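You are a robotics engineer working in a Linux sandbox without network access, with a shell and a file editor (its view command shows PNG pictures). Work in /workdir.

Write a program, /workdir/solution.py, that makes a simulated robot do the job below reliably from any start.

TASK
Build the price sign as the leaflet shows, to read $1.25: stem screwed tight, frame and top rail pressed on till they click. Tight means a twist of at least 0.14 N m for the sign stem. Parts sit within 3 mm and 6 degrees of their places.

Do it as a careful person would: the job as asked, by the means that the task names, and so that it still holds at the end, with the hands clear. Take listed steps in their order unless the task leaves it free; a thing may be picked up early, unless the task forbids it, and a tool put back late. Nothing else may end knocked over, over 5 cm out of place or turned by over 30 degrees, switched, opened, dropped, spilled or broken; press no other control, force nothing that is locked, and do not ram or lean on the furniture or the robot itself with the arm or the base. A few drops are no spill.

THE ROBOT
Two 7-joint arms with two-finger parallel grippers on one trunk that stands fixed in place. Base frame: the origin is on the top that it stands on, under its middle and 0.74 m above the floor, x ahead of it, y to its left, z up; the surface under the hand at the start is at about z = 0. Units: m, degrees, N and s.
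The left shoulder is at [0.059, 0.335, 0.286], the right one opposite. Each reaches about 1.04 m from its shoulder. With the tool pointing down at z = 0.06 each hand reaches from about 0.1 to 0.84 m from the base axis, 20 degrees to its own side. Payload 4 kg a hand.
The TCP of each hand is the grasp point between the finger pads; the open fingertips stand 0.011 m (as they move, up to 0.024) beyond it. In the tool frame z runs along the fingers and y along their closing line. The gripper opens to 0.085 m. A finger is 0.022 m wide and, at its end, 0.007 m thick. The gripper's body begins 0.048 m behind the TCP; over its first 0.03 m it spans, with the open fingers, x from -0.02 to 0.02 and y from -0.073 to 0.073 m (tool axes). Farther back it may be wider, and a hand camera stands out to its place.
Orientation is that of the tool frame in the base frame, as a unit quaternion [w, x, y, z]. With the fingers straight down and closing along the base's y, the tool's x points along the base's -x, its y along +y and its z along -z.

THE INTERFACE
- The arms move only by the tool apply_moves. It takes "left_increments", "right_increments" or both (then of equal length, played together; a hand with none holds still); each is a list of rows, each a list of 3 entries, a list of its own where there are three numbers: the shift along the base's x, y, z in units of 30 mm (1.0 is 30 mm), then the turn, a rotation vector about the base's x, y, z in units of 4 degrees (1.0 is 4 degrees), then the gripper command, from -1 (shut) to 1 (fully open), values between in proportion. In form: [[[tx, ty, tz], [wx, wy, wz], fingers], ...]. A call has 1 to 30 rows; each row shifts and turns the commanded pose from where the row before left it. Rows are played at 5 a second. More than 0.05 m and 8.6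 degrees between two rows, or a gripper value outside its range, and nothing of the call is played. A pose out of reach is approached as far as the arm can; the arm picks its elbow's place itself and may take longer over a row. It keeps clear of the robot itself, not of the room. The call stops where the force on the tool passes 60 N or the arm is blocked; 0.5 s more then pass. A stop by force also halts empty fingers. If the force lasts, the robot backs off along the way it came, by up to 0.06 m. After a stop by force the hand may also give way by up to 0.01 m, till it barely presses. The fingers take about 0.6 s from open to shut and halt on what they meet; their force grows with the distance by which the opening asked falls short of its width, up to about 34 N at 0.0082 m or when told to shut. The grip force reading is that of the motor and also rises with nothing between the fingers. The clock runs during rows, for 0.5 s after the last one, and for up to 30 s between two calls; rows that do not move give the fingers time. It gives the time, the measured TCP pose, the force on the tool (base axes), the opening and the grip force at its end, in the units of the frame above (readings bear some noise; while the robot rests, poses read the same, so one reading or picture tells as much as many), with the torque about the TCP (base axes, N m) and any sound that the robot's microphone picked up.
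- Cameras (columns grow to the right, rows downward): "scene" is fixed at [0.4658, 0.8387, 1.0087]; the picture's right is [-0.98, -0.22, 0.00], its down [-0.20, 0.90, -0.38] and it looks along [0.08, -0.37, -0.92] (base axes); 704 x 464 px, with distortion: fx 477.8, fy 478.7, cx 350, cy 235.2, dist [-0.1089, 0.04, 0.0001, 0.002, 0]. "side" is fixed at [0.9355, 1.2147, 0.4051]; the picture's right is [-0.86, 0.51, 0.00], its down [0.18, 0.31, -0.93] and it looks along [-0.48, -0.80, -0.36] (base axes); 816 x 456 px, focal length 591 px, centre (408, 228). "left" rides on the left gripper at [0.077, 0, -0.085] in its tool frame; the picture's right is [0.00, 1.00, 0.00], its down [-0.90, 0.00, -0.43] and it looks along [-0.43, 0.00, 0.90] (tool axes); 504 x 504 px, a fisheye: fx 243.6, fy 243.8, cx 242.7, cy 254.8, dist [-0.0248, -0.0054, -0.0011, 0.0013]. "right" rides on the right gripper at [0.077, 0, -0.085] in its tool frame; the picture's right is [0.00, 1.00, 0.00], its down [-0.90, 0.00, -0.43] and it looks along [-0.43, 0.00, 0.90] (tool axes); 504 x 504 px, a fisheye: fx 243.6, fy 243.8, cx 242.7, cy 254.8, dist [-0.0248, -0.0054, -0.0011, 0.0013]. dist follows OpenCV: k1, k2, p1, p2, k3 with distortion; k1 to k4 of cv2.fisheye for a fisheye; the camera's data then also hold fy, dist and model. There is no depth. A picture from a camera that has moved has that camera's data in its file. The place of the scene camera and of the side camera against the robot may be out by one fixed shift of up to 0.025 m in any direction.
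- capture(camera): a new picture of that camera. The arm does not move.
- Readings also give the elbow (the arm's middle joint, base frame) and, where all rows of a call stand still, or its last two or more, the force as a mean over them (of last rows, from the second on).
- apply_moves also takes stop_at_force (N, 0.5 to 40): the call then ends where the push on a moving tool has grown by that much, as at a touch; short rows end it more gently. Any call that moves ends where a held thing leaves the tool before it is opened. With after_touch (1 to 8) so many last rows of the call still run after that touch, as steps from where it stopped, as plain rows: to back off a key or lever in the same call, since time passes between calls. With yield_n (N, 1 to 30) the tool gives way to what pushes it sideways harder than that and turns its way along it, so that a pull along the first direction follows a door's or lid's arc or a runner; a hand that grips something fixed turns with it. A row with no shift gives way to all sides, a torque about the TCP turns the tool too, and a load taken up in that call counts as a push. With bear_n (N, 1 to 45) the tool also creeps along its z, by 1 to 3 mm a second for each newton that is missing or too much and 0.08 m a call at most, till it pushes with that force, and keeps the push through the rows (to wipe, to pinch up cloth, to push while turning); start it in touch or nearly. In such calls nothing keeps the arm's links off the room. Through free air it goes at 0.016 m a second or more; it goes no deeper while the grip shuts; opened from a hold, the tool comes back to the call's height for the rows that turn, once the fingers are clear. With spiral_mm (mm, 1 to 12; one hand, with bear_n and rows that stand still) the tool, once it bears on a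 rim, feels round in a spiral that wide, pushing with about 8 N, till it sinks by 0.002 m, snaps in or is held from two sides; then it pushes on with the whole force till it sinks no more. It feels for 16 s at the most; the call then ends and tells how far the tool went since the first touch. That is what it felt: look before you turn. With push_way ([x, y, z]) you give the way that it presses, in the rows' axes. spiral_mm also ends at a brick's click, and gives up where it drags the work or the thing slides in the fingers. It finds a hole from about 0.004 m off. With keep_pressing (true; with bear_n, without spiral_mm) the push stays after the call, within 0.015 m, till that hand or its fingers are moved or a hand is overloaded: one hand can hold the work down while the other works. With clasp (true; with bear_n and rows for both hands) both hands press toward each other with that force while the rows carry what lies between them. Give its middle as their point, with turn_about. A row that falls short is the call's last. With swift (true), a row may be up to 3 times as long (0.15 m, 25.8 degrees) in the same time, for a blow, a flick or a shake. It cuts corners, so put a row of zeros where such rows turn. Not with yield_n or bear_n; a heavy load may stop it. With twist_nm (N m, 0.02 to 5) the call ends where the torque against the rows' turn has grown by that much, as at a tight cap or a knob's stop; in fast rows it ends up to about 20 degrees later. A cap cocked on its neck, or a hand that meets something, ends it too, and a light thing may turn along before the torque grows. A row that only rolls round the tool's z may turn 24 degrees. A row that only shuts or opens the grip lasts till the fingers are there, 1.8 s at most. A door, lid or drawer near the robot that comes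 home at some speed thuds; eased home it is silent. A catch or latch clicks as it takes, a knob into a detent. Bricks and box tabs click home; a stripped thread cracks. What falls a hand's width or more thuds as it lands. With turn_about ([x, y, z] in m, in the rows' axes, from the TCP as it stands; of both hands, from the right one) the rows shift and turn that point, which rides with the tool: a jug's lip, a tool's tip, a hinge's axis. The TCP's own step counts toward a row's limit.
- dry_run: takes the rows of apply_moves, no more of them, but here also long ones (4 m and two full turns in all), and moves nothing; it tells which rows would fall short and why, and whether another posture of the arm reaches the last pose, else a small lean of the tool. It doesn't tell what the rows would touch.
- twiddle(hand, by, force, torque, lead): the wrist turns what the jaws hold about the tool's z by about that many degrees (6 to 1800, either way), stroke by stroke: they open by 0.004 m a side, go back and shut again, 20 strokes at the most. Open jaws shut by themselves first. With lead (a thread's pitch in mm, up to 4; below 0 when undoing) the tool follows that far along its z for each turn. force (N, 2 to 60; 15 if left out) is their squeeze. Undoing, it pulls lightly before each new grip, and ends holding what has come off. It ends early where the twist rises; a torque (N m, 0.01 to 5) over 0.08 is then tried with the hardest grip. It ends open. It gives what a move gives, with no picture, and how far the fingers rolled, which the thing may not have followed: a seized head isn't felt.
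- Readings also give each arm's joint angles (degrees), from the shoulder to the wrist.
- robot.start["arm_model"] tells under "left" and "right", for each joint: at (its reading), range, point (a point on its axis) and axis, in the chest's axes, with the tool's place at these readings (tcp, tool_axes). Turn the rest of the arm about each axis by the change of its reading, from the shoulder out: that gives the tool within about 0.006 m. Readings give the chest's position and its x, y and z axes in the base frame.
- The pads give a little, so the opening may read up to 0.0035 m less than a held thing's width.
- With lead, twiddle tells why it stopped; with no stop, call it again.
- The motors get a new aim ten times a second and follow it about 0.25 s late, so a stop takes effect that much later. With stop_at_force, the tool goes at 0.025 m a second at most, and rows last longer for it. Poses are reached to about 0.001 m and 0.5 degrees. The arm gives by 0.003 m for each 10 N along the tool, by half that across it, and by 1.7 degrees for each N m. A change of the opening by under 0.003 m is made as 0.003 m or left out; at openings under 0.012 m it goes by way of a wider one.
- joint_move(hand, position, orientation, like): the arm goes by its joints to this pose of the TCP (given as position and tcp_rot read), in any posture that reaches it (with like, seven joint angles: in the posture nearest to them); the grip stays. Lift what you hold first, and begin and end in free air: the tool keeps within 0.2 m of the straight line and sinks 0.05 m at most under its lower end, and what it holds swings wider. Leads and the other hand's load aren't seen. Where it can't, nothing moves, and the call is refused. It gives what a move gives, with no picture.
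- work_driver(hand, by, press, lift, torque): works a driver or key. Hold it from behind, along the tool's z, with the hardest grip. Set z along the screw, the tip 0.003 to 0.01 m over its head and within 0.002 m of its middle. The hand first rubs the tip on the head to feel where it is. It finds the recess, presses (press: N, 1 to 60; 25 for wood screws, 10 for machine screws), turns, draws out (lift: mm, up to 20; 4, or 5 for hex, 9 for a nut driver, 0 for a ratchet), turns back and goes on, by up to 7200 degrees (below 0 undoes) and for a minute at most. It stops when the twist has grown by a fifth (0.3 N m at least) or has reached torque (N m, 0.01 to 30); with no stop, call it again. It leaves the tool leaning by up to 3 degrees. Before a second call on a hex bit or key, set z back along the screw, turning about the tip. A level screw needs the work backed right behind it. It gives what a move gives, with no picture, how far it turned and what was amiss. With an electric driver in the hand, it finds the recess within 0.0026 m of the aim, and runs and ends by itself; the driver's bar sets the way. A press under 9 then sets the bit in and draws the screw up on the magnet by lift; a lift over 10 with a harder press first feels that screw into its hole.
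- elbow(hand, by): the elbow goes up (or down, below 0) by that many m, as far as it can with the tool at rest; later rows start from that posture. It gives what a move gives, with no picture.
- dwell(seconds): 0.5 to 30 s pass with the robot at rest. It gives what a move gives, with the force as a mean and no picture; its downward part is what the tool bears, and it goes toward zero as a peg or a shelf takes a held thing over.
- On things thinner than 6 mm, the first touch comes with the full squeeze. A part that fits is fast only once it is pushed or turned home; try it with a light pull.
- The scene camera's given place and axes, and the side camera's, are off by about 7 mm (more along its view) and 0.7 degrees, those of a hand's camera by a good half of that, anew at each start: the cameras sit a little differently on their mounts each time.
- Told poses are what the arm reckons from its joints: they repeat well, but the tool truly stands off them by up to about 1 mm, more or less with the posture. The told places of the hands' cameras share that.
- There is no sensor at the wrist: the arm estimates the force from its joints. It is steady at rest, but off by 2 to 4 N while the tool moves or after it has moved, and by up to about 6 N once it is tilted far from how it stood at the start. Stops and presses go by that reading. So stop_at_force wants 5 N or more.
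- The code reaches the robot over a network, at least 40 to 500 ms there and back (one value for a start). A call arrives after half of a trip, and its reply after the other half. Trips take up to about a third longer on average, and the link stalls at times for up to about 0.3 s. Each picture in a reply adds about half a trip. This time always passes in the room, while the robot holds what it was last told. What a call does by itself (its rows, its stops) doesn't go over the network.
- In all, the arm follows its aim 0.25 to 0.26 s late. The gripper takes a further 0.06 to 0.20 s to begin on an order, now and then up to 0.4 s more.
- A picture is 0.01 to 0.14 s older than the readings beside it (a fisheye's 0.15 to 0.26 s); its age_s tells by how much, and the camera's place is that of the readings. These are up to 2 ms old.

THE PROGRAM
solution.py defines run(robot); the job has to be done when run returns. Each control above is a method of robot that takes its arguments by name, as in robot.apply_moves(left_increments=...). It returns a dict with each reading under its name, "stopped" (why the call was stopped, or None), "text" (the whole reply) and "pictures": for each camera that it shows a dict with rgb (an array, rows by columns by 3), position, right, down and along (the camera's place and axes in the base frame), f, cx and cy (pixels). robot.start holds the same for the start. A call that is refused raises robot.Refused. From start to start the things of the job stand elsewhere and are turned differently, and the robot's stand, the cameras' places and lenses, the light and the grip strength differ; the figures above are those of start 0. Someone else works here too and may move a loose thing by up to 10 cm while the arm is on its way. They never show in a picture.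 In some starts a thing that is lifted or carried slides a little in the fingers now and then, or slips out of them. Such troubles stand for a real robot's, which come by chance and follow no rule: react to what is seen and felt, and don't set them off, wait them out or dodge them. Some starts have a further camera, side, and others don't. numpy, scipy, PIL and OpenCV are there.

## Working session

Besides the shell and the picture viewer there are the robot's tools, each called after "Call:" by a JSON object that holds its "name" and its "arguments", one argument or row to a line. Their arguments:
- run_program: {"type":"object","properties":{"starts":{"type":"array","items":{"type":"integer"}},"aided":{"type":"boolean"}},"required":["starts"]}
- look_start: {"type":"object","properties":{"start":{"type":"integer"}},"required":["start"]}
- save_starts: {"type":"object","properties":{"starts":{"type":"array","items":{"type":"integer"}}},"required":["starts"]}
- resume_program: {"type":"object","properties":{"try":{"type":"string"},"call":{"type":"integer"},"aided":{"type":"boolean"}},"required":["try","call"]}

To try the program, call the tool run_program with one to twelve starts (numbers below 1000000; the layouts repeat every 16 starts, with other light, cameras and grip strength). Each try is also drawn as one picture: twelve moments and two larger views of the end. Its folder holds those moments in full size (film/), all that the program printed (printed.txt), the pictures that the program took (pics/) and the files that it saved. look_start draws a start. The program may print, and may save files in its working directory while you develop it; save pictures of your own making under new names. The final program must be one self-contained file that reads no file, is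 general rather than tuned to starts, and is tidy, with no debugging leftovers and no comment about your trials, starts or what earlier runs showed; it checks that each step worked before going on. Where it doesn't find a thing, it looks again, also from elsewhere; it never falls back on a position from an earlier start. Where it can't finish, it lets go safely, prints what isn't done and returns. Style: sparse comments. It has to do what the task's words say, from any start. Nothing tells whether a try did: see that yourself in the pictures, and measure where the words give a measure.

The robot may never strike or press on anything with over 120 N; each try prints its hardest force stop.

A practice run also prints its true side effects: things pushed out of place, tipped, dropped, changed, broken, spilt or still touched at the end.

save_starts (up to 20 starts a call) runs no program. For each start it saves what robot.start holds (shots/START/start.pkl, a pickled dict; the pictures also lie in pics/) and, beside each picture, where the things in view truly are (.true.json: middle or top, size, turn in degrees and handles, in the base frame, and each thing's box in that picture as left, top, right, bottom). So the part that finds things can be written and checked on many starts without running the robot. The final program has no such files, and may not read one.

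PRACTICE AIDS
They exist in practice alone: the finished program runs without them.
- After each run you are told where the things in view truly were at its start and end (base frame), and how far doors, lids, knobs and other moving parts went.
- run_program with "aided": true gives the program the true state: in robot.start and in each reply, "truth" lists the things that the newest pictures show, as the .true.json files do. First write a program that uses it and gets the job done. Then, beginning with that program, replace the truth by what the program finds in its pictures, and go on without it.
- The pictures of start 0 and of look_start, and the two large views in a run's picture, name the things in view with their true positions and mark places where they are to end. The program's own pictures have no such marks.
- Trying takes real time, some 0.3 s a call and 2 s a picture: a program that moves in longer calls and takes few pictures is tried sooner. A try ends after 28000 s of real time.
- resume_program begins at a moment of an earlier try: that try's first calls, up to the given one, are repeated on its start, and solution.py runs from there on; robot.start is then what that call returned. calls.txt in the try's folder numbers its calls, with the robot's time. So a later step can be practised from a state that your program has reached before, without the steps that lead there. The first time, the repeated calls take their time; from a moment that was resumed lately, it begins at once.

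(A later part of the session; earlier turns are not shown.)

```bash
cd /workdir; ls; ls src dev; wc -l src/*; cat src/a_geom.py src/b_parts.py
```

```text
dev
pics
runs
shots
solution.py
src
start0
dev:
base.py
build.py
c0.pkl
c7.pkl
e1.py
e2.py
e3.py
e4.py
e5.py
e6.py
e7.py
e8.py
faces.pkl
l1.png
lib.py
m.png
m1.png
m2.png
m3.png
mont.py
mounts.pkl
rec.py
t1.py
t10.py
t11.py
t12.py
t2.py
t3.py
t4.py
t5.py
t6.py
t7.py
t8.py
t9.py
view.py

src:
a_geom.py
b_parts.py
c_vision.py
d_search.py
e_arm.py
f_cell.py
  206 src/a_geom.py
  159 src/b_parts.py
  216 src/c_vision.py
  134 src/d_search.py
  173 src/e_arm.py
   38 src/f_cell.py
  926 total
"""Builds the price sign: stem, frame, the tiles of $1.25, top rail and sale flash."""
import functools
import itertools

import cv2
import numpy as np
from scipy.spatial import ConvexHull
from scipy.spatial.transform import Rotation

MM = 1e-3
X, Y, UP = np.eye(3)


# ---------------------------------------------------------------- geometry

def unit(v):
    v = np.asarray(v, float)
    return v / (np.linalg.norm(v, axis=-1, keepdims=True) + 1e-12)


def rot(degrees):
    return Rotation.from_rotvec(np.radians(degrees)).as_matrix()


def rotvec(R):
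    return np.degrees(Rotation.from_matrix(R).as_rotvec())


def pose(p=(0, 0, 0), R=np.eye(3)):
    T = np.zeros(np.broadcast_shapes(np.shape(p)[:-1], np.shape(R)[:-2]) + (4, 4))
    T[..., :3, :3], T[..., :3, 3], T[..., 3, 3] = R, p, 1
    return T


def shift(x=0.0, y=0.0, z=0.0):
    return pose((x, y, z))


def turn(x=0.0, y=0.0, z=0.0):
    return pose(R=rot([x, y, z]))


def inv(T):
    R = np.swapaxes(T[..., :3, :3], -1, -2)
    return pose(-(R @ T[..., :3, 3:])[..., 0], R)


def apply(T, points):
    return np.asarray(points) @ T[:3, :3].T + T[:3, 3]


def moved(T, by):
    return pose(T[..., :3, 3] + by, T[..., :3, :3])


def nudged(T, d):
    """T shifted by d[:3] mm and turned by d[3:] degrees, in its own axes."""
    return T @ pose(d[..., :3] * MM, rot(d[..., 3:]))


def difference(A, B):
    """The nudge that takes A to B."""
    D = inv(A) @ B
    return np.r_[D[:3, 3] / MM, rotvec(D[:3, :3])]


def gap(A, B):
    return np.linalg.norm(A[:3, 3] - B[:3, 3]), np.linalg.norm(rotvec(A[:3, :3].T @ B[:3, :3]))


def dot(a, b):
    return (a * b).sum(-1)


def angle(a, b):
    return np.degrees(np.arccos(np.clip(dot(unit(a), unit(b)), -1, 1)))


def angle_about(a, b, axis):
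    return np.degrees(np.arctan2(dot(np.cross(a, b), axis), dot(a, b) - dot(a, axis) * dot(b, axis)))


def heading(v):
    return np.degrees(np.arctan2(v[1], v[0]))


def wrap(a):
    return (a + 180) % 360 - 180


def direction(azimuth, elevation=0.0):
    a, e = np.radians([azimuth, elevation])
    return np.array([np.cos(a) * np.cos(e), np.sin(a) * np.cos(e), np.sin(e)])


def axes(z, x):
    z = unit(z)
    x = unit(x - z * (z @ x))
    return np.c_[x, np.cross(z, x), z]


def swing(a, b):
    """The shortest turn from direction a to b, as a rotation vector."""
    return unit(np.cross(a, b)) * angle(a, b)


def between(A, B, step, sweep=7.0, long_way=False):
    """Even steps from pose A to B: the z axis swings the short way while the pose rolls about it."""
    tilt, way = swing(A[:3, 2], B[:3, 2]), B[:3, 3] - A[:3, 3]
    roll = angle_about(rot(tilt) @ A[:3, 0], B[:3, 0], B[:3, 2])
    roll -= np.copysign(360, roll) * long_way
    count = np.ceil(max(1, np.linalg.norm(way) / step, np.hypot(np.linalg.norm(tilt), roll) / sweep))
    t = np.arange(1, count + 1)[:, None] / count
    return pose(A[:3, 3] + t * way, rot(t * tilt) @ A[:3, :3] @ rot(t * roll * UP))


class Solid:
    """A convex piece of a part, given by its corners in mm."""

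    def __init__(self, corners, colour=None):
        corners = np.array(corners, float) * MM
        hull = ConvexHull(corners)
        self.colour, self.corners = colour, corners[hull.vertices]
        self.planes = hull.equations[np.unique(np.round(hull.equations, 6) + 0.0, axis=0, return_index=True)[1]]
        self.centre = (corners.min(0) + corners.max(0)) / 2
        self.radius = np.linalg.norm(corners - self.centre, axis=1).max()
        self.edges = []
        for i, (face, others) in enumerate(zip(hull.simplices, hull.neighbors)):
            for k, j in enumerate(others):
                n, m = hull.equations[i, :3], hull.equations[j, :3]
                if i < j and n @ m < 0.9999:
                    self.edges.append((*corners[np.delete(face, k)], n, m))

    def entry(self, origin, rays, margin=0.0):
        """How far along each ray the solid begins (inf for a miss)."""
        out = np.full(len(rays), np.inf)
        to = self.centre - origin
        near = np.flatnonzero(to @ to - (rays @ to) ** 2 < (self.radius + 2 * abs(margin)) ** 2)
        if len(near):
            rate = rays[near] @ self.planes[:, :3].T
            rate[np.abs(rate) < 1e-9] = 1e-9
            t = (margin - self.planes[:, :3] @ origin - self.planes[:, 3]) / rate
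            first, last = np.where(rate < 0, t, 0).max(1), np.where(rate > 0, t, np.inf).min(1)
            out[near] = np.where(first < last, first, np.inf)
        return out

    def distance(self, points):
        """A lower bound on the distance of each point from the solid."""
        return (points @ self.planes[:, :3].T + self.planes[:, 3]).max(-1)


def box(x, y, z, colour=None):
    spans = [(-s / 2, s / 2) if np.isscalar(s) else s for s in (x, y, z)]
    return Solid(list(itertools.product(*spans)), colour)


def lathe(profile, colour=None, sides=36):
    a = np.arange(sides) * 2 * np.pi / sides
    grow = 2 / (1 + np.cos(np.pi / sides))
    return Solid([(grow * r * np.cos(t), grow * r * np.sin(t), z) for r, z in profile for t in a], colour)


class Shape:
    """A part as convex solids, with points sampled along their edges."""

    def __init__(self, solids, step=2.0):
        self.solids = solids
        rows = []
        for solid in solids:
            for a, b, n, m in solid.edges if solid.colour else ():
                count = max(1, round(np.linalg.norm(b - a) / (step * MM)))
                for t in (np.arange(count) + 0.5) / count:
                    rows.append((a + t * (b - a), unit(b - a), n, m, solid.colour))
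        self.points, self.along, self.side_a, self.side_b, self.colours = map(np.array, zip(*rows) if rows else [()] * 5)
        self.colour = solids[0].colour
        self.corners = np.vstack([s.corners for s in solids])
        self.skin = np.vstack([np.linspace(a, b, 2 + int(np.linalg.norm(b - a) / 0.008))
                               for s in solids for a, b, _, _ in s.edges])
        self.skin = self.skin[np.unique(np.round(self.skin / 0.002), axis=0, return_index=True)[1]]
        self.low, self.high = self.corners.min(0), self.corners.max(0)
        self.centre, self.radius = (self.low + self.high) / 2, np.linalg.norm(self.high - self.low) / 2


class Body:
    def __init__(self, name, shape, T):
        self.name, self.shape, self.T = name, shape, T

    @property
    def centre(self):
        return apply(self.T, self.shape.centre)

    def entry(self, origin, rays, margin=0.0, colour=None):
        origin, rays = apply(inv(self.T), origin), rays @ self.T[:3, :3]
        hits = [s.entry(origin, rays, margin) for s in self.shape.solids if colour in (None, s.colour)]
        return np.min(hits, axis=0) if hits else np.full(len(rays), np.inf)

    def distance(self, points, limit=0.03):
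        """The least distance of the points from the body, or the limit if they are all farther."""
        points = apply(inv(self.T), points)
        points = points[((points > self.shape.low - limit) & (points < self.shape.high + limit)).all(1)]
        return min([limit] + [s.distance(points).min() for s in self.shape.solids if len(points)])

    def clearance(self, other, limit=0.03):
        if np.linalg.norm(self.centre - other.centre) > self.shape.radius + other.shape.radius + limit:
            return limit
        return other.distance(apply(self.T, self.shape.skin), self.distance(apply(other.T, other.shape.skin), limit))


# ---------------------------------------------------------------- the parts (mm; x right, y back, z up)

CAMERA = pose((0.0768, 0, -0.0851), np.c_[Y, -direction(0, 25.5), direction(180, 64.5)])


def fingertip(width):
    """How far (m) the fingertips stand beyond the TCP at that opening."""
    return 0.0245 - 0.057 + np.sqrt(0.057 ** 2 - (width / 2 - 0.0055) ** 2)


@functools.lru_cache(None)
def gripper_shape(width, whole=False):
    w, tip = width / 2 / MM, fingertip(width) / MM
    solids = [box(76, 80, (-150, -64)), box(44, 76, (-66, -56))]
    if whole:
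        solids += [lathe([(50, -355), (50, -145)], sides=10), box((38, 105), 36, (-135, -85)),
                   box((-56, -38), 60, (-138, -88)), box((38, 88), 92, (-185, -138))]
    for s in (-1, 1):
        solids.append(Solid([(x, s * y, z) for x in (-11, 11) for y, z in
                             ((w, tip), (w + 8, tip), (w + 15, tip - 12), (w + 15, tip - 40), (w, tip - 38))]))
        solids.append(Solid([(x, s * y, z) for x in (-19, 19) for y, z in
                             ((w + 2, tip - 38), (w + 30, tip - 38), (w / 2 + 52, -78), (6, -82))]))
    return Shape(solids)


def block_shape(x, y):
    return Shape([box(x, y, (18.8, 19), "wood"), box(x - 0.2, y - 0.2, (0, 18.8))], 3)


def frame_shape():
    solids = [lathe([(12, 0), (12, 21)], "black", 24), box(201, 11.5, (20, 28), "black"),
              Solid([(x, y, z) for x in (-90, 90) for y, z in ((3, 28), (5.75, 28), (5.75, 74), (5, 74), (3, 69))], "black")]
    for x in (-45.5, 0, 45.5):
        solids += [box((x - 1, x + 1), (-4, 3), (28, 72), "black"), box((x - 5, x + 5), (-5.75, -4), (28, 74), "black")]
    for s in (-1, 1):
        solids += [box((s * 89.5, s * 100.5), 11.5, (28, 98), "black"),
                   box((s * 86, s * 91), (-5.75, -4), (28, 74), "black"),
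                   Solid([(s * 95 + a * r, b * r, z) for a in (-1, 1) for b in (-1, 1)
                          for r, z in ((3, 97), (3, 104.5), (1.4, 108))], "black")]
    return Shape(solids)


def flash_shape():
    star = [(42 * k * np.cos(a), 45 + 28 * k * np.sin(a))
            for a, k in zip(np.radians(np.arange(0, 360, 15)), itertools.cycle((1, 0.82)))]
    plates = [star[1::2]] + [[star[i - 1], star[i], star[i + 1], (0, 45)] for i in range(0, 24, 2)]
    return Shape([Solid([(x, y, z) for x, z in plate for y in (-1.5, 1.5)], "orange") for plate in plates]
                 + [box(36, 3, (12, 30), "orange"), box(24, 3, (0, 13), "orange")], 1.5)


FOOT = Shape([lathe([(60, 1.5), (59.9, 10.4), (57.8, 12.5), (17, 15.5)], "black", 72),
              lathe([(16.5, 15), (13.5, 20)], "black", 24), lathe([(3.6, 20), (3.6, 31), (2.7, 32)], "shiny", 16)], 1.5)
STEM = Shape([lathe([(12, 0), (12, 56)], "steel"), lathe([(7, 56), (7, 69), (5, 72)], "steel", 24)], 1.5)
FRAME, FLASH = frame_shape(), flash_shape()
RAIL = Shape([box(207, 16, (0, 22), "green")])
TILE = Shape([box(40, 4, (0, 66), "tile")], 1.5)
NUMERAL_BLOCK, FITTING_BLOCK = block_shape(130, 170), block_shape(190, 125)
LEAFLET = Shape([Solid([(x, y, z) for x in (-210, 210) for y, z in ((0, 1), (0.5, 1), (134, 265), (134.5, 265))], "white"),
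                 Solid([(x, y, z) for x in (-208, 208) for y, z in ((2, 0), (135, 262), (195, 0))])], 6)
LEAFLET_FOOTPRINT = Shape([box(420, (0, 80), (0, 8), "white")], 50)

BLOCK_SLOTS = [shift(x * MM, y * MM, 5 * MM) for y in (70, 0, -70) for x in (-36, 36)]
FRAME_IN_BLOCK, FLASH_IN_BLOCK = shift(0, 40 * MM, 5 * MM), shift(-40 * MM, -35 * MM, 7 * MM)
STEM_ON_STUD, STEM_HOME, FRAME_HOME = shift(z=25 * MM), shift(z=20 * MM), shift(z=75.3 * MM)
TILE_HOMES = [shift((k - 1.5) * 45.5 * MM, 0, 28 * MM) for k in range(4)]
RAIL_HOME, FLASH_HOME = shift(z=98 * MM), shift(z=10 * MM)
PRICE = ("$", "1.", "2", "5")

GLYPHS = dict(zip(("$", "1.", "2", "5", "7", "9"), np.array([[[".+#".index(c) for c in word] for word in row.split()] for row in """
    ............. ............. ............. ............. ............. .............
    ......+...... ....++....... ....++##+.... ...#######+.. ...######+... ....++#+.....
    ....####+.... ..+###+...... ...#######... ...#######+.. ...#######... ...######....
    ...######+... .+####+...... ..+##+..##+.. ...##+....... .......##+... ..+##..+##...
    ..+##..+##... ....##+...... ..+##...###.. ...##........ .......##+... ..##+...##...
    ..+##...#+... ....##+...... ..+#+...###.. ...##........ .......##.... ..##....##+..
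    ...##+....... ....##+...... ........##+.. ...##++++.... ......+##.... ..##....##+..
    ...+###...... ....##+...... .......+##... ...#######... ......###.... ..##+...##+..
    .....###+.... ....##+...... ......+##+... ...##+..##+.. ......##+.... ..+##+++##+..
    ......+##.... ....##+...... ......###.... ........+##.. ......##..... ...+###+##+..
    .......+##... ....##+...... .....###..... .........##.. .....+##..... ........##+..
    ..+#+...##... ....##+...... ....+##+..... .........##.. .....+##..... ........##+..
    ...##...##... ....##+...... ...+##+...... ..+#+...+##.. .....##+..... ..+#....##...
    ...+##+##+... ....##+..+#+. ..+###....... ..+##...+#+.. .....##...... ..##+..+##...
    ....++#++.... ....##+..+##. ..########+.. ...###++##... ....+##...... ..+##++##+...
    ............. ....++...+++. ..########+.. ....+####+... ....+##...... ...+####+....
    """.strip().splitlines()]).transpose(1, 0, 2)))
RAIL_LETTERING = np.array([int(c) for c in "666666666666666666666631466666666666663146666666666"])


class Grip:
    """A pose of the tool in a part's axes, with the width (m) that it holds and the opening to come with."""

    def __init__(self, T, width, opening):
        self.T, self.width, self.opening = T, width, opening


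def grips(width, opening, closing, way, deepest, tilts=(0,)):
    """Grips that come along `way`, or tilted from it about the closing line, with the pads reaching `deepest`."""
    found = []
    for tilt, side in itertools.product(tilts, (1, -1)):
        along = rot(closing * tilt) @ way
        tip = (deepest - way * 11 * abs(np.sin(np.radians(tilt)))) * MM
        R = axes(along, side * np.cross(closing, along))
        found.append(Grip(pose(tip - along * fingertip(width * MM), R), width * MM, opening * MM))
    return found


def either(make):
    return make(1) + make(-1)


def flip(shape, axis):
    return pose(shape.centre) @ pose(R=rot(180 * axis)) @ pose(-shape.centre)


class Kind:
    """A part's shape with the turns that leave it alike to the eye, its ways of lying, and its grips."""

    def __init__(self, shape, flips=(), tips=(), holds=()):
        self.shape, self.grips = shape, holds
        self.flips = [np.eye(4)] + [flip(shape, axis) for axis in flips]
        self.rests = [moved(T, -UP * apply(T, shape.corners)[:, 2].min()) for T in [turn(x=a) for a in tips]]


STEM_KIND = Kind(STEM, [X], (-90, 0), grips(24, 45, X, Y, (0, 10.5, 26), (-35, -45)) + [
    Grip(turn(z=a) @ g.T, g.width, g.opening) for a in range(0, 180, 30) for g in grips(24, 45, X, -UP, (0, 0, 28))])
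FRAME_KIND = Kind(FRAME, [UP], (93.3, -93.3), grips(11.5, 32, Y, -UP, (0, 0, 41), (0, 12, -12, 24, -24))
                  + either(lambda s: grips(24, 45, X, s * Y, (0, s * 10, 7)))
                  + either(lambda s: either(lambda t: grips(54, 72, UP, s * Y, (t * 45.5, s * 5, 47), (0, 20, -20))))
                  + either(lambda s: grips(11.5, 36, Y, s * X, (s * -76, 0, 55), (0, 25, -25))))
TILE_KIND = Kind(TILE, [X, Y, UP], (90,), grips(4, 20, Y, -UP, (0, 0, 48), (0, 15, -15, 30, -30))
                 + grips(4, 26, Y, UP, (0, 0, 22), (0, 25, -25, 45, -45))
                 + either(lambda s: grips(4, 26, Y, s * X, (0, 0, 13), (0, s * -25)))
                 + either(lambda s: [g for z in (33, 13, 53) for g in grips(40, 50, X, s * Y, (0, s * 1.7, z), (0, 15, -15))])
                 + either(lambda s: grips(66, 76, UP, s * Y, (0, s * 1.7, 33), (0, 15, -15))))
FLASH_KIND = Kind(FLASH, [UP], (90,), grips(3, 20, Y, -UP, (0, 0, 45), (0, 12, -12, 24, -24, 36, -36))
                  + either(lambda s: grips(3, 26, Y, s * X, (s * -18, 0, 42), (0, 25, -25)))
                  + either(lambda s: grips(24, 34, X, s * Y, (0, s * 1.2, -1.5), (0, s * 20)))
                  + either(lambda s: grips(73, 84, UP, s * Y, (0, s * 1.2, 36.5), (0, 20, -20))))
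RAIL_KIND = Kind(RAIL, [Y], (90, 0), grips(16, 36, Y, -UP, (0, 0, 4), (0, 15, -15, 30, -30))
                 + either(lambda s: grips(22, 40, UP, s * Y, (0, s * -2.7, 11)))
                 + either(lambda s: grips(22, 40, UP, s * Y, (0, s * 6, 11), (25, -25)))
                 + grips(16, 36, Y, UP, (0, 0, 18), (0, 25, -25))
                 + either(lambda s: grips(16, 40, Y, s * X, (s * -80, 0, 11), (0, 25, -25))))


class Thing(Body):
    """A thing on the bench, and what is known of it."""

    def __init__(self, name, kind, seat=None, place=np.eye(4)):
        super().__init__(name, kind.shape, place)
        self.kind, self.seat = kind, seat
        self.lost, self.askew, self.upright_known = True, False, False

    @property
    def root(self):
        return self.seat.root if self.seat else self
```

```bash
cd /workdir; cat src/c_vision.py src/d_search.py
```

```text
# ---------------------------------------------------------------- pictures

BENCH_RGB = np.array([128.0, 97.0, 65.0])


def ramp(v, zero, one):
    return np.clip((v - zero) / (one - zero), 0, 1)


def sample(image, uv):
    flat = uv.reshape(-1, 2).astype(np.float32)
    flat = np.vstack([flat, np.zeros((-len(flat) % 1024, 2), np.float32)]).reshape(-1, 1024, 2)
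    out = cv2.remap(image, flat[..., 0], flat[..., 1], cv2.INTER_LINEAR)
    return out.reshape(-1, *image.shape[2:])[:uv[..., 0].size].reshape(*uv.shape[:-1], *image.shape[2:])


class Mount:
    """How a hand camera truly sits, against its told place, and the bench's colour in it."""

    def __init__(self):
        self.T, self.gain = np.eye(4), np.ones(3)


class View:
    """One picture of a hand camera."""

    def __init__(self, picture, width, mount):
        self.data, self.mount, self.slip = picture, mount, np.eye(4)
        u, _, v = np.linalg.svd(np.c_[picture["right"], picture["down"], picture["along"]])
        self.told = pose(picture["position"], u @ v)
        self.tool = self.told @ inv(CAMERA)
        self.gripper = Body("gripper", gripper_shape(round(width, 3)), self.tool)
        self.rgb = picture["rgb"].astype(np.float32)
        self.rgb *= self._white_balance().astype(np.float32)
        self.masks = {}

    @property
    def T(self):
        return self.told @ self.mount.T @ self.slip

    def project(self, points, T=None):
        q = apply(inv(self.T if T is None else T), points)
        d = self.data
        r = np.hypot(q[..., 0], q[..., 1]) + 1e-12
        a = np.arctan2(r, q[..., 2])
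        bent = np.where(a < 1.4, a * np.polyval([*d["dist"][3::-1], 1], a * a), 9.0) / r
        return np.stack([d["f"] * q[..., 0] * bent + d["cx"], d["fy"] * q[..., 1] * bent + d["cy"]], -1)

    def rays(self, uv):
        d = self.data
        xy = (np.asarray(uv, float) - (d["cx"], d["cy"])) / (d["f"], d["fy"])
        a = r = np.linalg.norm(xy, axis=-1, keepdims=True) + 1e-9
        for _ in range(5):
            a = r / np.polyval([*d["dist"][3::-1], 1], a * a)
        return np.concatenate([xy / r * np.sin(a), np.cos(a)], -1) @ self.T[:3, :3].T

    def on_level(self, uv, z):
        rays = self.rays(uv)
        return self.T[:3, 3] + rays * (z - self.T[2, 3]) / np.minimum(rays[..., 2:], -1e-3)

    def inside(self, uv, margin=4):
        h, w = self.rgb.shape[:2]
        d = self.data
        return ((np.hypot(uv[..., 0] - d["cx"], uv[..., 1] - d["cy"]) < 1.06 * d["f"] - margin)
                & (uv > margin).all(-1) & (uv < (w - 1 - margin, h - 1 - margin)).all(-1))

    def sees(self, points, blockers=()):
        """Which points are in the picture with nothing in front of them."""
        eye = self.T[:3, 3]
        rays, far = unit(points - eye), np.linalg.norm(points - eye, axis=1)
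        seen = self.inside(self.project(points)) & (self.gripper.entry(eye, rays, 1.5 * MM) > far - 3 * MM)
        for body in blockers:
            seen &= body.entry(eye, rays, 0.3 * MM) > far - 2 * MM
        return seen

    def _white_balance(self):
        u, v = np.meshgrid(np.linspace(0.35, 0.85, 40), np.linspace(0.25, 0.75, 40))
        uv = self.project(np.stack([u, v, 0 * u], -1).reshape(-1, 3))
        c = sample(self.rgb, uv[self.inside(uv, 25)]) + 1 if self.inside(uv, 25).any() else np.ones((1, 3))
        c = c[(c[:, 0] > 1.15 * c[:, 1]) & (c[:, 0] < 1.6 * c[:, 1]) & (c[:, 1] > 1.15 * c[:, 2])
              & (c[:, 1] < 2.0 * c[:, 2]) & (c[:, 0] > 60)]
        if len(c) > 150:
            c = c[c[:, 1] < 1.25 * np.quantile(c[:, 1], 0.35)]
            self.mount.gain = BENCH_RGB / np.median(c, axis=0)
        return self.mount.gain

    def mask(self, colour):
        """How much each pixel looks like that colour, from 0 to 1."""
        if colour not in self.masks:
            r, g, b = cv2.GaussianBlur(self.rgb, (0, 0), 0.6).transpose(2, 0, 1)
            light, warm = (r + g + b) / 3, (r - b) / (r + b + 20)
            red, yellow = (r - g) / (r + g + 20), (g - b) / (g + b + 20)
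            self.masks[colour] = {
                "black": lambda: ramp(np.abs(r - b), 36, 16) * ramp(light, 150, 110) * ramp(g - r, 22, 10),
                "steel": lambda: ramp(warm, 0.24, 0.12) * ramp(light, 45, 75) * ramp(g - r, 22, 10),
                "shiny": lambda: ramp(warm, 0.24, 0.12) * ramp(light, 70, 130),
                "white": lambda: ramp(np.abs(warm), 0.16, 0.09) * ramp(light, 110, 140) * ramp(g - r, 22, 10),
                "wood": lambda: ramp(light, 105, 140) * ramp(warm, 0.1, 0.16) * ramp(yellow, 0.4, 0.28)
                * ramp(red, 0.22, 0.16),
                "tile": lambda: np.maximum(ramp(yellow, 0.24, 0.5) * ramp(red, 0.22, 0.14) * ramp(red, -0.12, -0.05),
                                           ramp(red, 0.25, 0.48)),
                "orange": lambda: ramp(red, 0.16, 0.3) * ramp(red, 0.58, 0.48),
                "green": lambda: ramp(red, 0.02, -0.16) * ramp(yellow, 0.02, 0.08),
            }[colour]().astype(np.float32)
        return self.masks[colour]


# ---------------------------------------------------------------- fitting parts to pictures

def outline(body, view, blockers=()):
    """The visible points of a body's outline: own places, colours, pixels and outward normals."""
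    s, R, eye = body.shape, body.T[:3, :3], view.T[:3, 3]
    sight = s.points - apply(inv(body.T), eye)
    pick = np.flatnonzero((sight * s.side_a).sum(1) * (sight * s.side_b).sum(1) < 0)
    pick = pick[view.sees(apply(body.T, s.points[pick]), [b for b in blockers if b.name != body.name])]
    out = unit(np.cross(s.along[pick], sight[pick]))
    out *= np.sign((out * (s.side_a[pick] + s.side_b[pick])).sum(1))[:, None]
    points, out, far = apply(body.T, s.points[pick]), out @ R.T, np.linalg.norm(sight[pick], axis=1)
    keep = body.entry(eye, unit(points - eye), -0.2 * MM) > far - 1.5 * MM
    beside = unit(points + out * far[:, None] * 0.008 - eye)
    for colour in set(s.colours[pick]):
        for other in [body] + [b for b in blockers if b.name != body.name]:
            which = np.flatnonzero(keep & (s.colours[pick] == colour))
            keep[which] = np.isinf(other.entry(eye, beside[which], colour=colour))
    pick, points, out = pick[keep], points[keep], out[keep]
    uv = view.project(points)
    normal = unit(view.project(points + s.along[pick] @ R.T * 1e-4) - uv)[:, ::-1] * (1, -1)
    normal *= np.sign(((view.project(points + out * 1e-4) - uv) * normal).sum(1))[:, None]
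    return s.points[pick], s.colours[pick], uv, normal


def find_edges(view, colours, uv, normal, reach):
    """Offsets (px) along the normals to where each colour ends, and how clear each is."""
    steps = np.arange(-reach - 2, reach + 2.01, 0.5)
    side = normal[:, ::-1] * (1, -1)
    lines = uv[:, None, None] + normal[:, None, None] * steps[:, None, None] + side[:, None, None] * [[-1], [0], [1]]
    member = np.zeros(lines.shape[:2])
    for colour in set(colours):
        member[colours == colour] = sample(view.mask(colour), lines[colours == colour]).mean(2)
    drop = (member[:, :-8] + member[:, 1:-7] - member[:, 7:-1] - member[:, 8:]) / 2
    best = (drop * np.exp(-0.5 * (steps[4:-4] / reach) ** 2)).argmax(1)
    clear, offset = drop[np.arange(len(uv)), best], steps[4:-4][best]
    fine = np.arange(-2, 2.01, 0.5)
    for _ in range(2):
        line = (uv[:, None, None] + normal[:, None, None] * (offset[:, None] + fine)[..., None, None]
                + side[:, None, None] * [[-1], [0], [1]])
        c = sample(view.rgb, line).mean(2)
        step = c[:, :2].mean(1) - c[:, -2:].mean(1)
        slope = np.maximum(((c[:, :-1] - c[:, 1:]) * step[:, None]).sum(2), 0) ** 2 + 1e-6
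        offset = offset + slope @ (fine[1:] - 0.25) / slope.sum(1)
    return offset, ramp(clear, 0.2, 0.6) * ramp(np.linalg.norm(step, axis=1), 12, 45)


class Free:
    """A pose to be fitted: how far (mm, degrees) it may stray, in the axes of `about`."""

    def __init__(self, owner, spread, about=None, field="T", riders=()):
        self.owners, self.field, self.spread = [owner, *riders], field, np.array(spread, float)
        self.starts = [getattr(o, field) for o in self.owners]
        self.about = about if about is not None else pose(owner.centre)
        self.axes = np.flatnonzero(self.spread)
        self.value = np.zeros(len(self.axes))

    def set(self, value):
        d = np.zeros(6)
        d[self.axes] = value
        for owner, start in zip(self.owners, self.starts):
            setattr(owner, self.field, nudged(self.about, d) @ inv(self.about) @ start)


def fit(bodies, views, frees, blockers=(), reaches=(6, 4, 2.5, 2)):
    """Moves the free poses till the outlines lie on the edges. Returns each body's share of matches."""
    slots = np.cumsum([0] + [len(f.axes) for f in frees])
    spread = np.concatenate([f.spread[f.axes] for f in frees])
    value = np.concatenate([f.value for f in frees])
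    share = {}
    for reach in reaches:
        pairs = []
        for body, view in itertools.product(bodies, views):
            points, colours, uv, normal = outline(body, view, [*bodies, *blockers])
            if len(points) > 3:
                offset, clear = find_edges(view, colours, uv, normal, reach)
                dense = min(1.0, 2 * MM * view.data["f"] / np.linalg.norm(body.centre - view.T[:3, 3]) / 3)
                pairs.append((body, view, points, uv + offset[:, None] * normal, normal, clear, dense))
        if not pairs:
            return {b.name: 0.0 for b in bodies}
        clear = np.concatenate([p[5] * p[6] for p in pairs])

        def errors(owners=None, base=None):
            return [((v.project(apply(b.T, pts)) - at) * n).sum(1)
                    if owners is None or any(o is b or o is v or o is v.mount for o in owners) else base[i]
                    for i, (b, v, pts, at, n, _, _) in enumerate(pairs)]

        base = errors()
        now, slopes = np.concatenate(base), []
        for f in frees:
            for k in range(len(f.axes)):
                f.set(f.value + 0.01 * np.eye(len(f.axes))[k])
                slopes.append((np.concatenate(errors(f.owners, base)) - now) / 0.01)
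            f.set(f.value)
        J, step = np.array(slopes).T, np.zeros(len(value))
        for scale in (reach, reach / 2, reach / 3, reach / 4, reach / 4):
            weight = clear / (1 + ((now + J @ step) / scale) ** 2) ** 2
            H = J.T @ (J * weight[:, None]) + np.diag(spread ** -2)
            step = -np.linalg.solve(H, J.T @ (weight * now) + value * spread ** -2)
        value = value + step
        for f, a, b in zip(frees, slots, slots[1:]):
            f.value, f.doubt = value[a:b], np.sqrt(np.diag(np.linalg.inv(H)))[a:b]
            f.set(f.value)
        hits = [(p[0].name, (np.abs(e) < 1.0) & (p[5] > 0.25)) for p, e in zip(pairs, errors())]
        for body in bodies:
            own = np.concatenate([h for name, h in hits if name == body.name] + [np.zeros(4)])
            share[body.name] = own.mean()
    return share


# ---------------------------------------------------------------- finding parts

def place_camera_by_fingers(views):
    """Shifts a camera's mount till the inner edges of the open pads lie where the pictures show them."""
    t = np.linspace(0, 1, 10)[:, None]
    edges = [((-8, y, 10.8) + t * (17, 0, 0), X, UP) for y in (-42.6, 42.6)]
    edges += [((-10.4, y, 8) + t * (0, 0, -30), UP, -X) for y in (-42.6, 42.6)]
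    points, along, out = (np.vstack([np.broadcast_to(e[k], (10, 3)) for e in edges]) for k in range(3))
    mount = views[0].mount

    def pixels(at):
        return views[0].project(at * MM, CAMERA @ mount.T)

    shifts = np.array(list(itertools.product(np.arange(-11, 12), repeat=3)))
    inner, outer = pixels(points + shifts[:, None] - 2 * out), pixels(points + shifts[:, None] + 2 * out)
    best = shifts[sum(sample(v.mask("black"), inner) - sample(v.mask("black"), outer) for v in views).sum(1).argmax()]
    for reach in (5, 3, 2, 2):
        uv = pixels(points + best)
        normal = unit(pixels(points + best + along) - uv)[:, ::-1] * (1, -1)
        normal *= np.sign(dot(pixels(points + best + out) - uv, normal))[:, None]
        J = np.tile(np.array([dot(pixels(points + best + d) - uv, normal) for d in np.eye(3)]).T, (len(views), 1))
        offset, clear = np.hstack([find_edges(v, np.array(["black"] * len(uv)), uv, normal, reach) for v in views])
        weight = clear / (1 + (2 * offset / reach) ** 2) ** 2
        best = best + np.linalg.solve(J.T @ (J * weight[:, None]) + 0.02 * np.eye(3), J.T @ (weight * offset))
    mount.T = inv(CAMERA) @ shift(*-best * MM) @ CAMERA @ mount.T


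class Cloud:
    """How much the views agree that each cell of a box holds a colour."""

    def __init__(self, views, colour, blockers, frame, low, high, step):
        self.origin, self.step = frame @ shift(*low), step
        size = np.ceil((np.subtract(high, low)) / step).astype(int) + 1
        self.cells = apply(self.origin, np.indices(size).reshape(3, -1).T * step).astype(np.float32)
        total, count = np.zeros((2, len(self.cells)), np.float32)
        for view in views:
            eye, (h, w) = view.T[:3, 3], view.rgb.shape[:2]
            grid = np.indices((h // 3, w // 3))[::-1].reshape(2, -1).T * 3.0
            rays = view.rays(grid)
            depth = np.where(view.inside(grid) & np.isinf(view.gripper.entry(eye, rays, 2 * MM)), 9.0, 0.0)
            for body in blockers:
                hit = body.entry(eye, rays)
                depth = np.minimum(depth, hit + 1.5 * step)
                if colour == body.shape.colour or body.shape is LEAFLET:
                    depth[body.entry(eye, rays, 2 * MM) < np.inf] = 0
            uv = view.project(self.cells)
            depth = cv2.erode(depth.reshape(h // 3, w // 3).astype(np.float32), np.ones((2, 2)))
            seen = sample(depth, np.round(uv / 3)) > np.linalg.norm(self.cells - eye, axis=1)
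            total += seen * sample(view.mask(colour), uv)
            count += seen
        self.values = np.pad(((total / np.maximum(count + 0.3, 2)) ** 2).reshape(size), 1)

    def at(self, poses, points):
        T = (inv(self.origin) @ poses).astype(np.float32)
        index = (T[:, :3, :3] @ points.T.astype(np.float32) + T[:, :3, 3:]) / self.step + 1.5
        return self.values[tuple(np.clip(index[:, k].astype(int), 0, n - 1) for k, n in enumerate(self.values.shape))]

    def score(self, shape, poses):
        inner, outer = probes(shape, self.step)
        sunk = np.maximum(0, -(poses[:, 2, :3] @ inner.T + poses[:, 2, 3:]).min(1) - MM)
        return self.at(poses, inner).mean(1) - self.at(poses, outer).mean(1) - 30 * sunk


@functools.lru_cache(None)
def probes(shape, step):
    """Points in the coloured bulk of a shape, and in the air round it."""
    rng = np.random.default_rng(0)
    solids = [s for s in shape.solids if s.colour == shape.colour]
    faces = np.vstack([rng.dirichlet(np.full(len(s.corners), 2 / len(s.corners)), int(2 + 2e5 * s.radius ** 2)) @ s.corners
                       for s in solids])
    air = rng.uniform(shape.low - 4 * step, shape.high + 4 * step, (20000, 3))
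    distance = np.min([s.distance(air) for s in shape.solids], axis=0)
    return rng.permutation(faces)[:70], air[(distance > 1.5 * step) & (distance < 3 * step)][:110]


def search(shape, cloud, attitudes, tumbled=False, count=3):
    """The likeliest poses of a shape in a cloud, from these attitudes and heights or tumbled any way."""
    rng = np.random.default_rng(0)
    inner = probes(shape, cloud.step)[0]
    values = cloud.values[1:-1, 1:-1, 1:-1].ravel().astype(float) ** 3
    if values.max() < 0.02:
        return []
    n = 24000
    T = pose(R=rot(rng.uniform(0, 360, (n, 1)) * UP)) @ np.array(attitudes)[rng.integers(len(attitudes), size=n)]
    spread = np.array([1, 1, tumbled, tumbled, tumbled, 1], float)
    if tumbled:
        T = pose(R=Rotation.random(n, random_state=0).as_matrix())
    anchors = (T[:, :3, :3] @ inner[rng.integers(len(inner), size=n), :, None])[..., 0] + T[:, :3, 3]
    T = moved(T, (cloud.cells[rng.choice(len(values), n, p=values / values.sum())] - anchors) * spread[:3])
    for keep, reach in ((150, 3), (80, 2), (50, 1.5), (40, 1), (30, 0.7), (30, 0.5), (count, 0)):
        scores, best = cloud.score(shape, T), []
        centres = T[:, :3, :3] @ shape.centre + T[:, :3, 3]
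        while len(best) < keep and scores.max() > 0.05:
            k = scores.argmax()
            best.append(T[k])
            near = np.flatnonzero(np.linalg.norm(centres - centres[k], axis=1) < (2 if reach else 4) * cloud.step)
            alike = np.abs((T[near, :3, :3] * T[k, :3, :3]).sum(1)).min(1) > (0.97 if reach else 0.9)
            scores[near[alike]] = 0
        if not reach or not best:
            return best
        d = rng.normal(size=(len(best), 40, 6)) * spread * reach * cloud.step * np.repeat([1, 57 / shape.radius], 3)
        d[:, 0] = 0
        T, d = np.repeat(best, 40, axis=0), d.reshape(-1, 6)
        centres = T[:, :3, :3] @ shape.centre + T[:, :3, 3]
        T = pose(centres + d[:, :3], rot(d[:, 3:])) @ pose(-centres) @ T


def likeness(view, T, xs, y, zs, pattern, smear, channel):
    """How well the picture of a part's front face agrees with a pattern of ink, from -1 to 1."""
    points = np.stack(np.broadcast_arrays(xs[None], y, zs[:, None]), -1).reshape(-1, 3)
    if angle(view.T[:3, 3] - apply(T, points.mean(0) * MM), -T[:3, 1]) > 72:
        return 0.0
    seen = view.sees(apply(T, points * MM))
    if seen.mean() < 0.6:
        return 0.0
    slips = np.array([(a, 0, b) for a in (-1, 0, 1) for b in (-1, 0, 1)]) * 1.2
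    ink = sample(view.rgb[..., channel], view.project(apply(T, (points[seen] + slips[:, None, None] + smear[:, None]) * MM))).mean(1)
    return max(np.corrcoef(a, pattern.ravel()[seen])[0, 1] for a in ink)


def read_tile(view, T):
    """How well each glyph matches a tile at that pose."""
    smear = np.array([(a, 0, b) for a in (-0.7, 0.7) for b in (-0.7, 0.7)])
    return {name: likeness(view, T, np.arange(-15, 16, 2.5), -2, np.arange(60, 14, -3), ink if name == "$" else -ink, smear, 1)
            for name, ink in GLYPHS.items()}


def read_rail(view, T):
    """How well the gaps between the words match a rail that stands right way up at that pose."""
    smear = np.array([(a, 0, b) for a in (-0.7, 0.7) for b in range(-5, 6)])
    xs = 2.0 * (np.arange(len(RAIL_LETTERING)) - len(RAIL_LETTERING) // 2)
    return max(likeness(view, T @ side, xs, -8, np.array([11]), RAIL_LETTERING, smear, 0) for side in (turn(), turn(z=180)))
```

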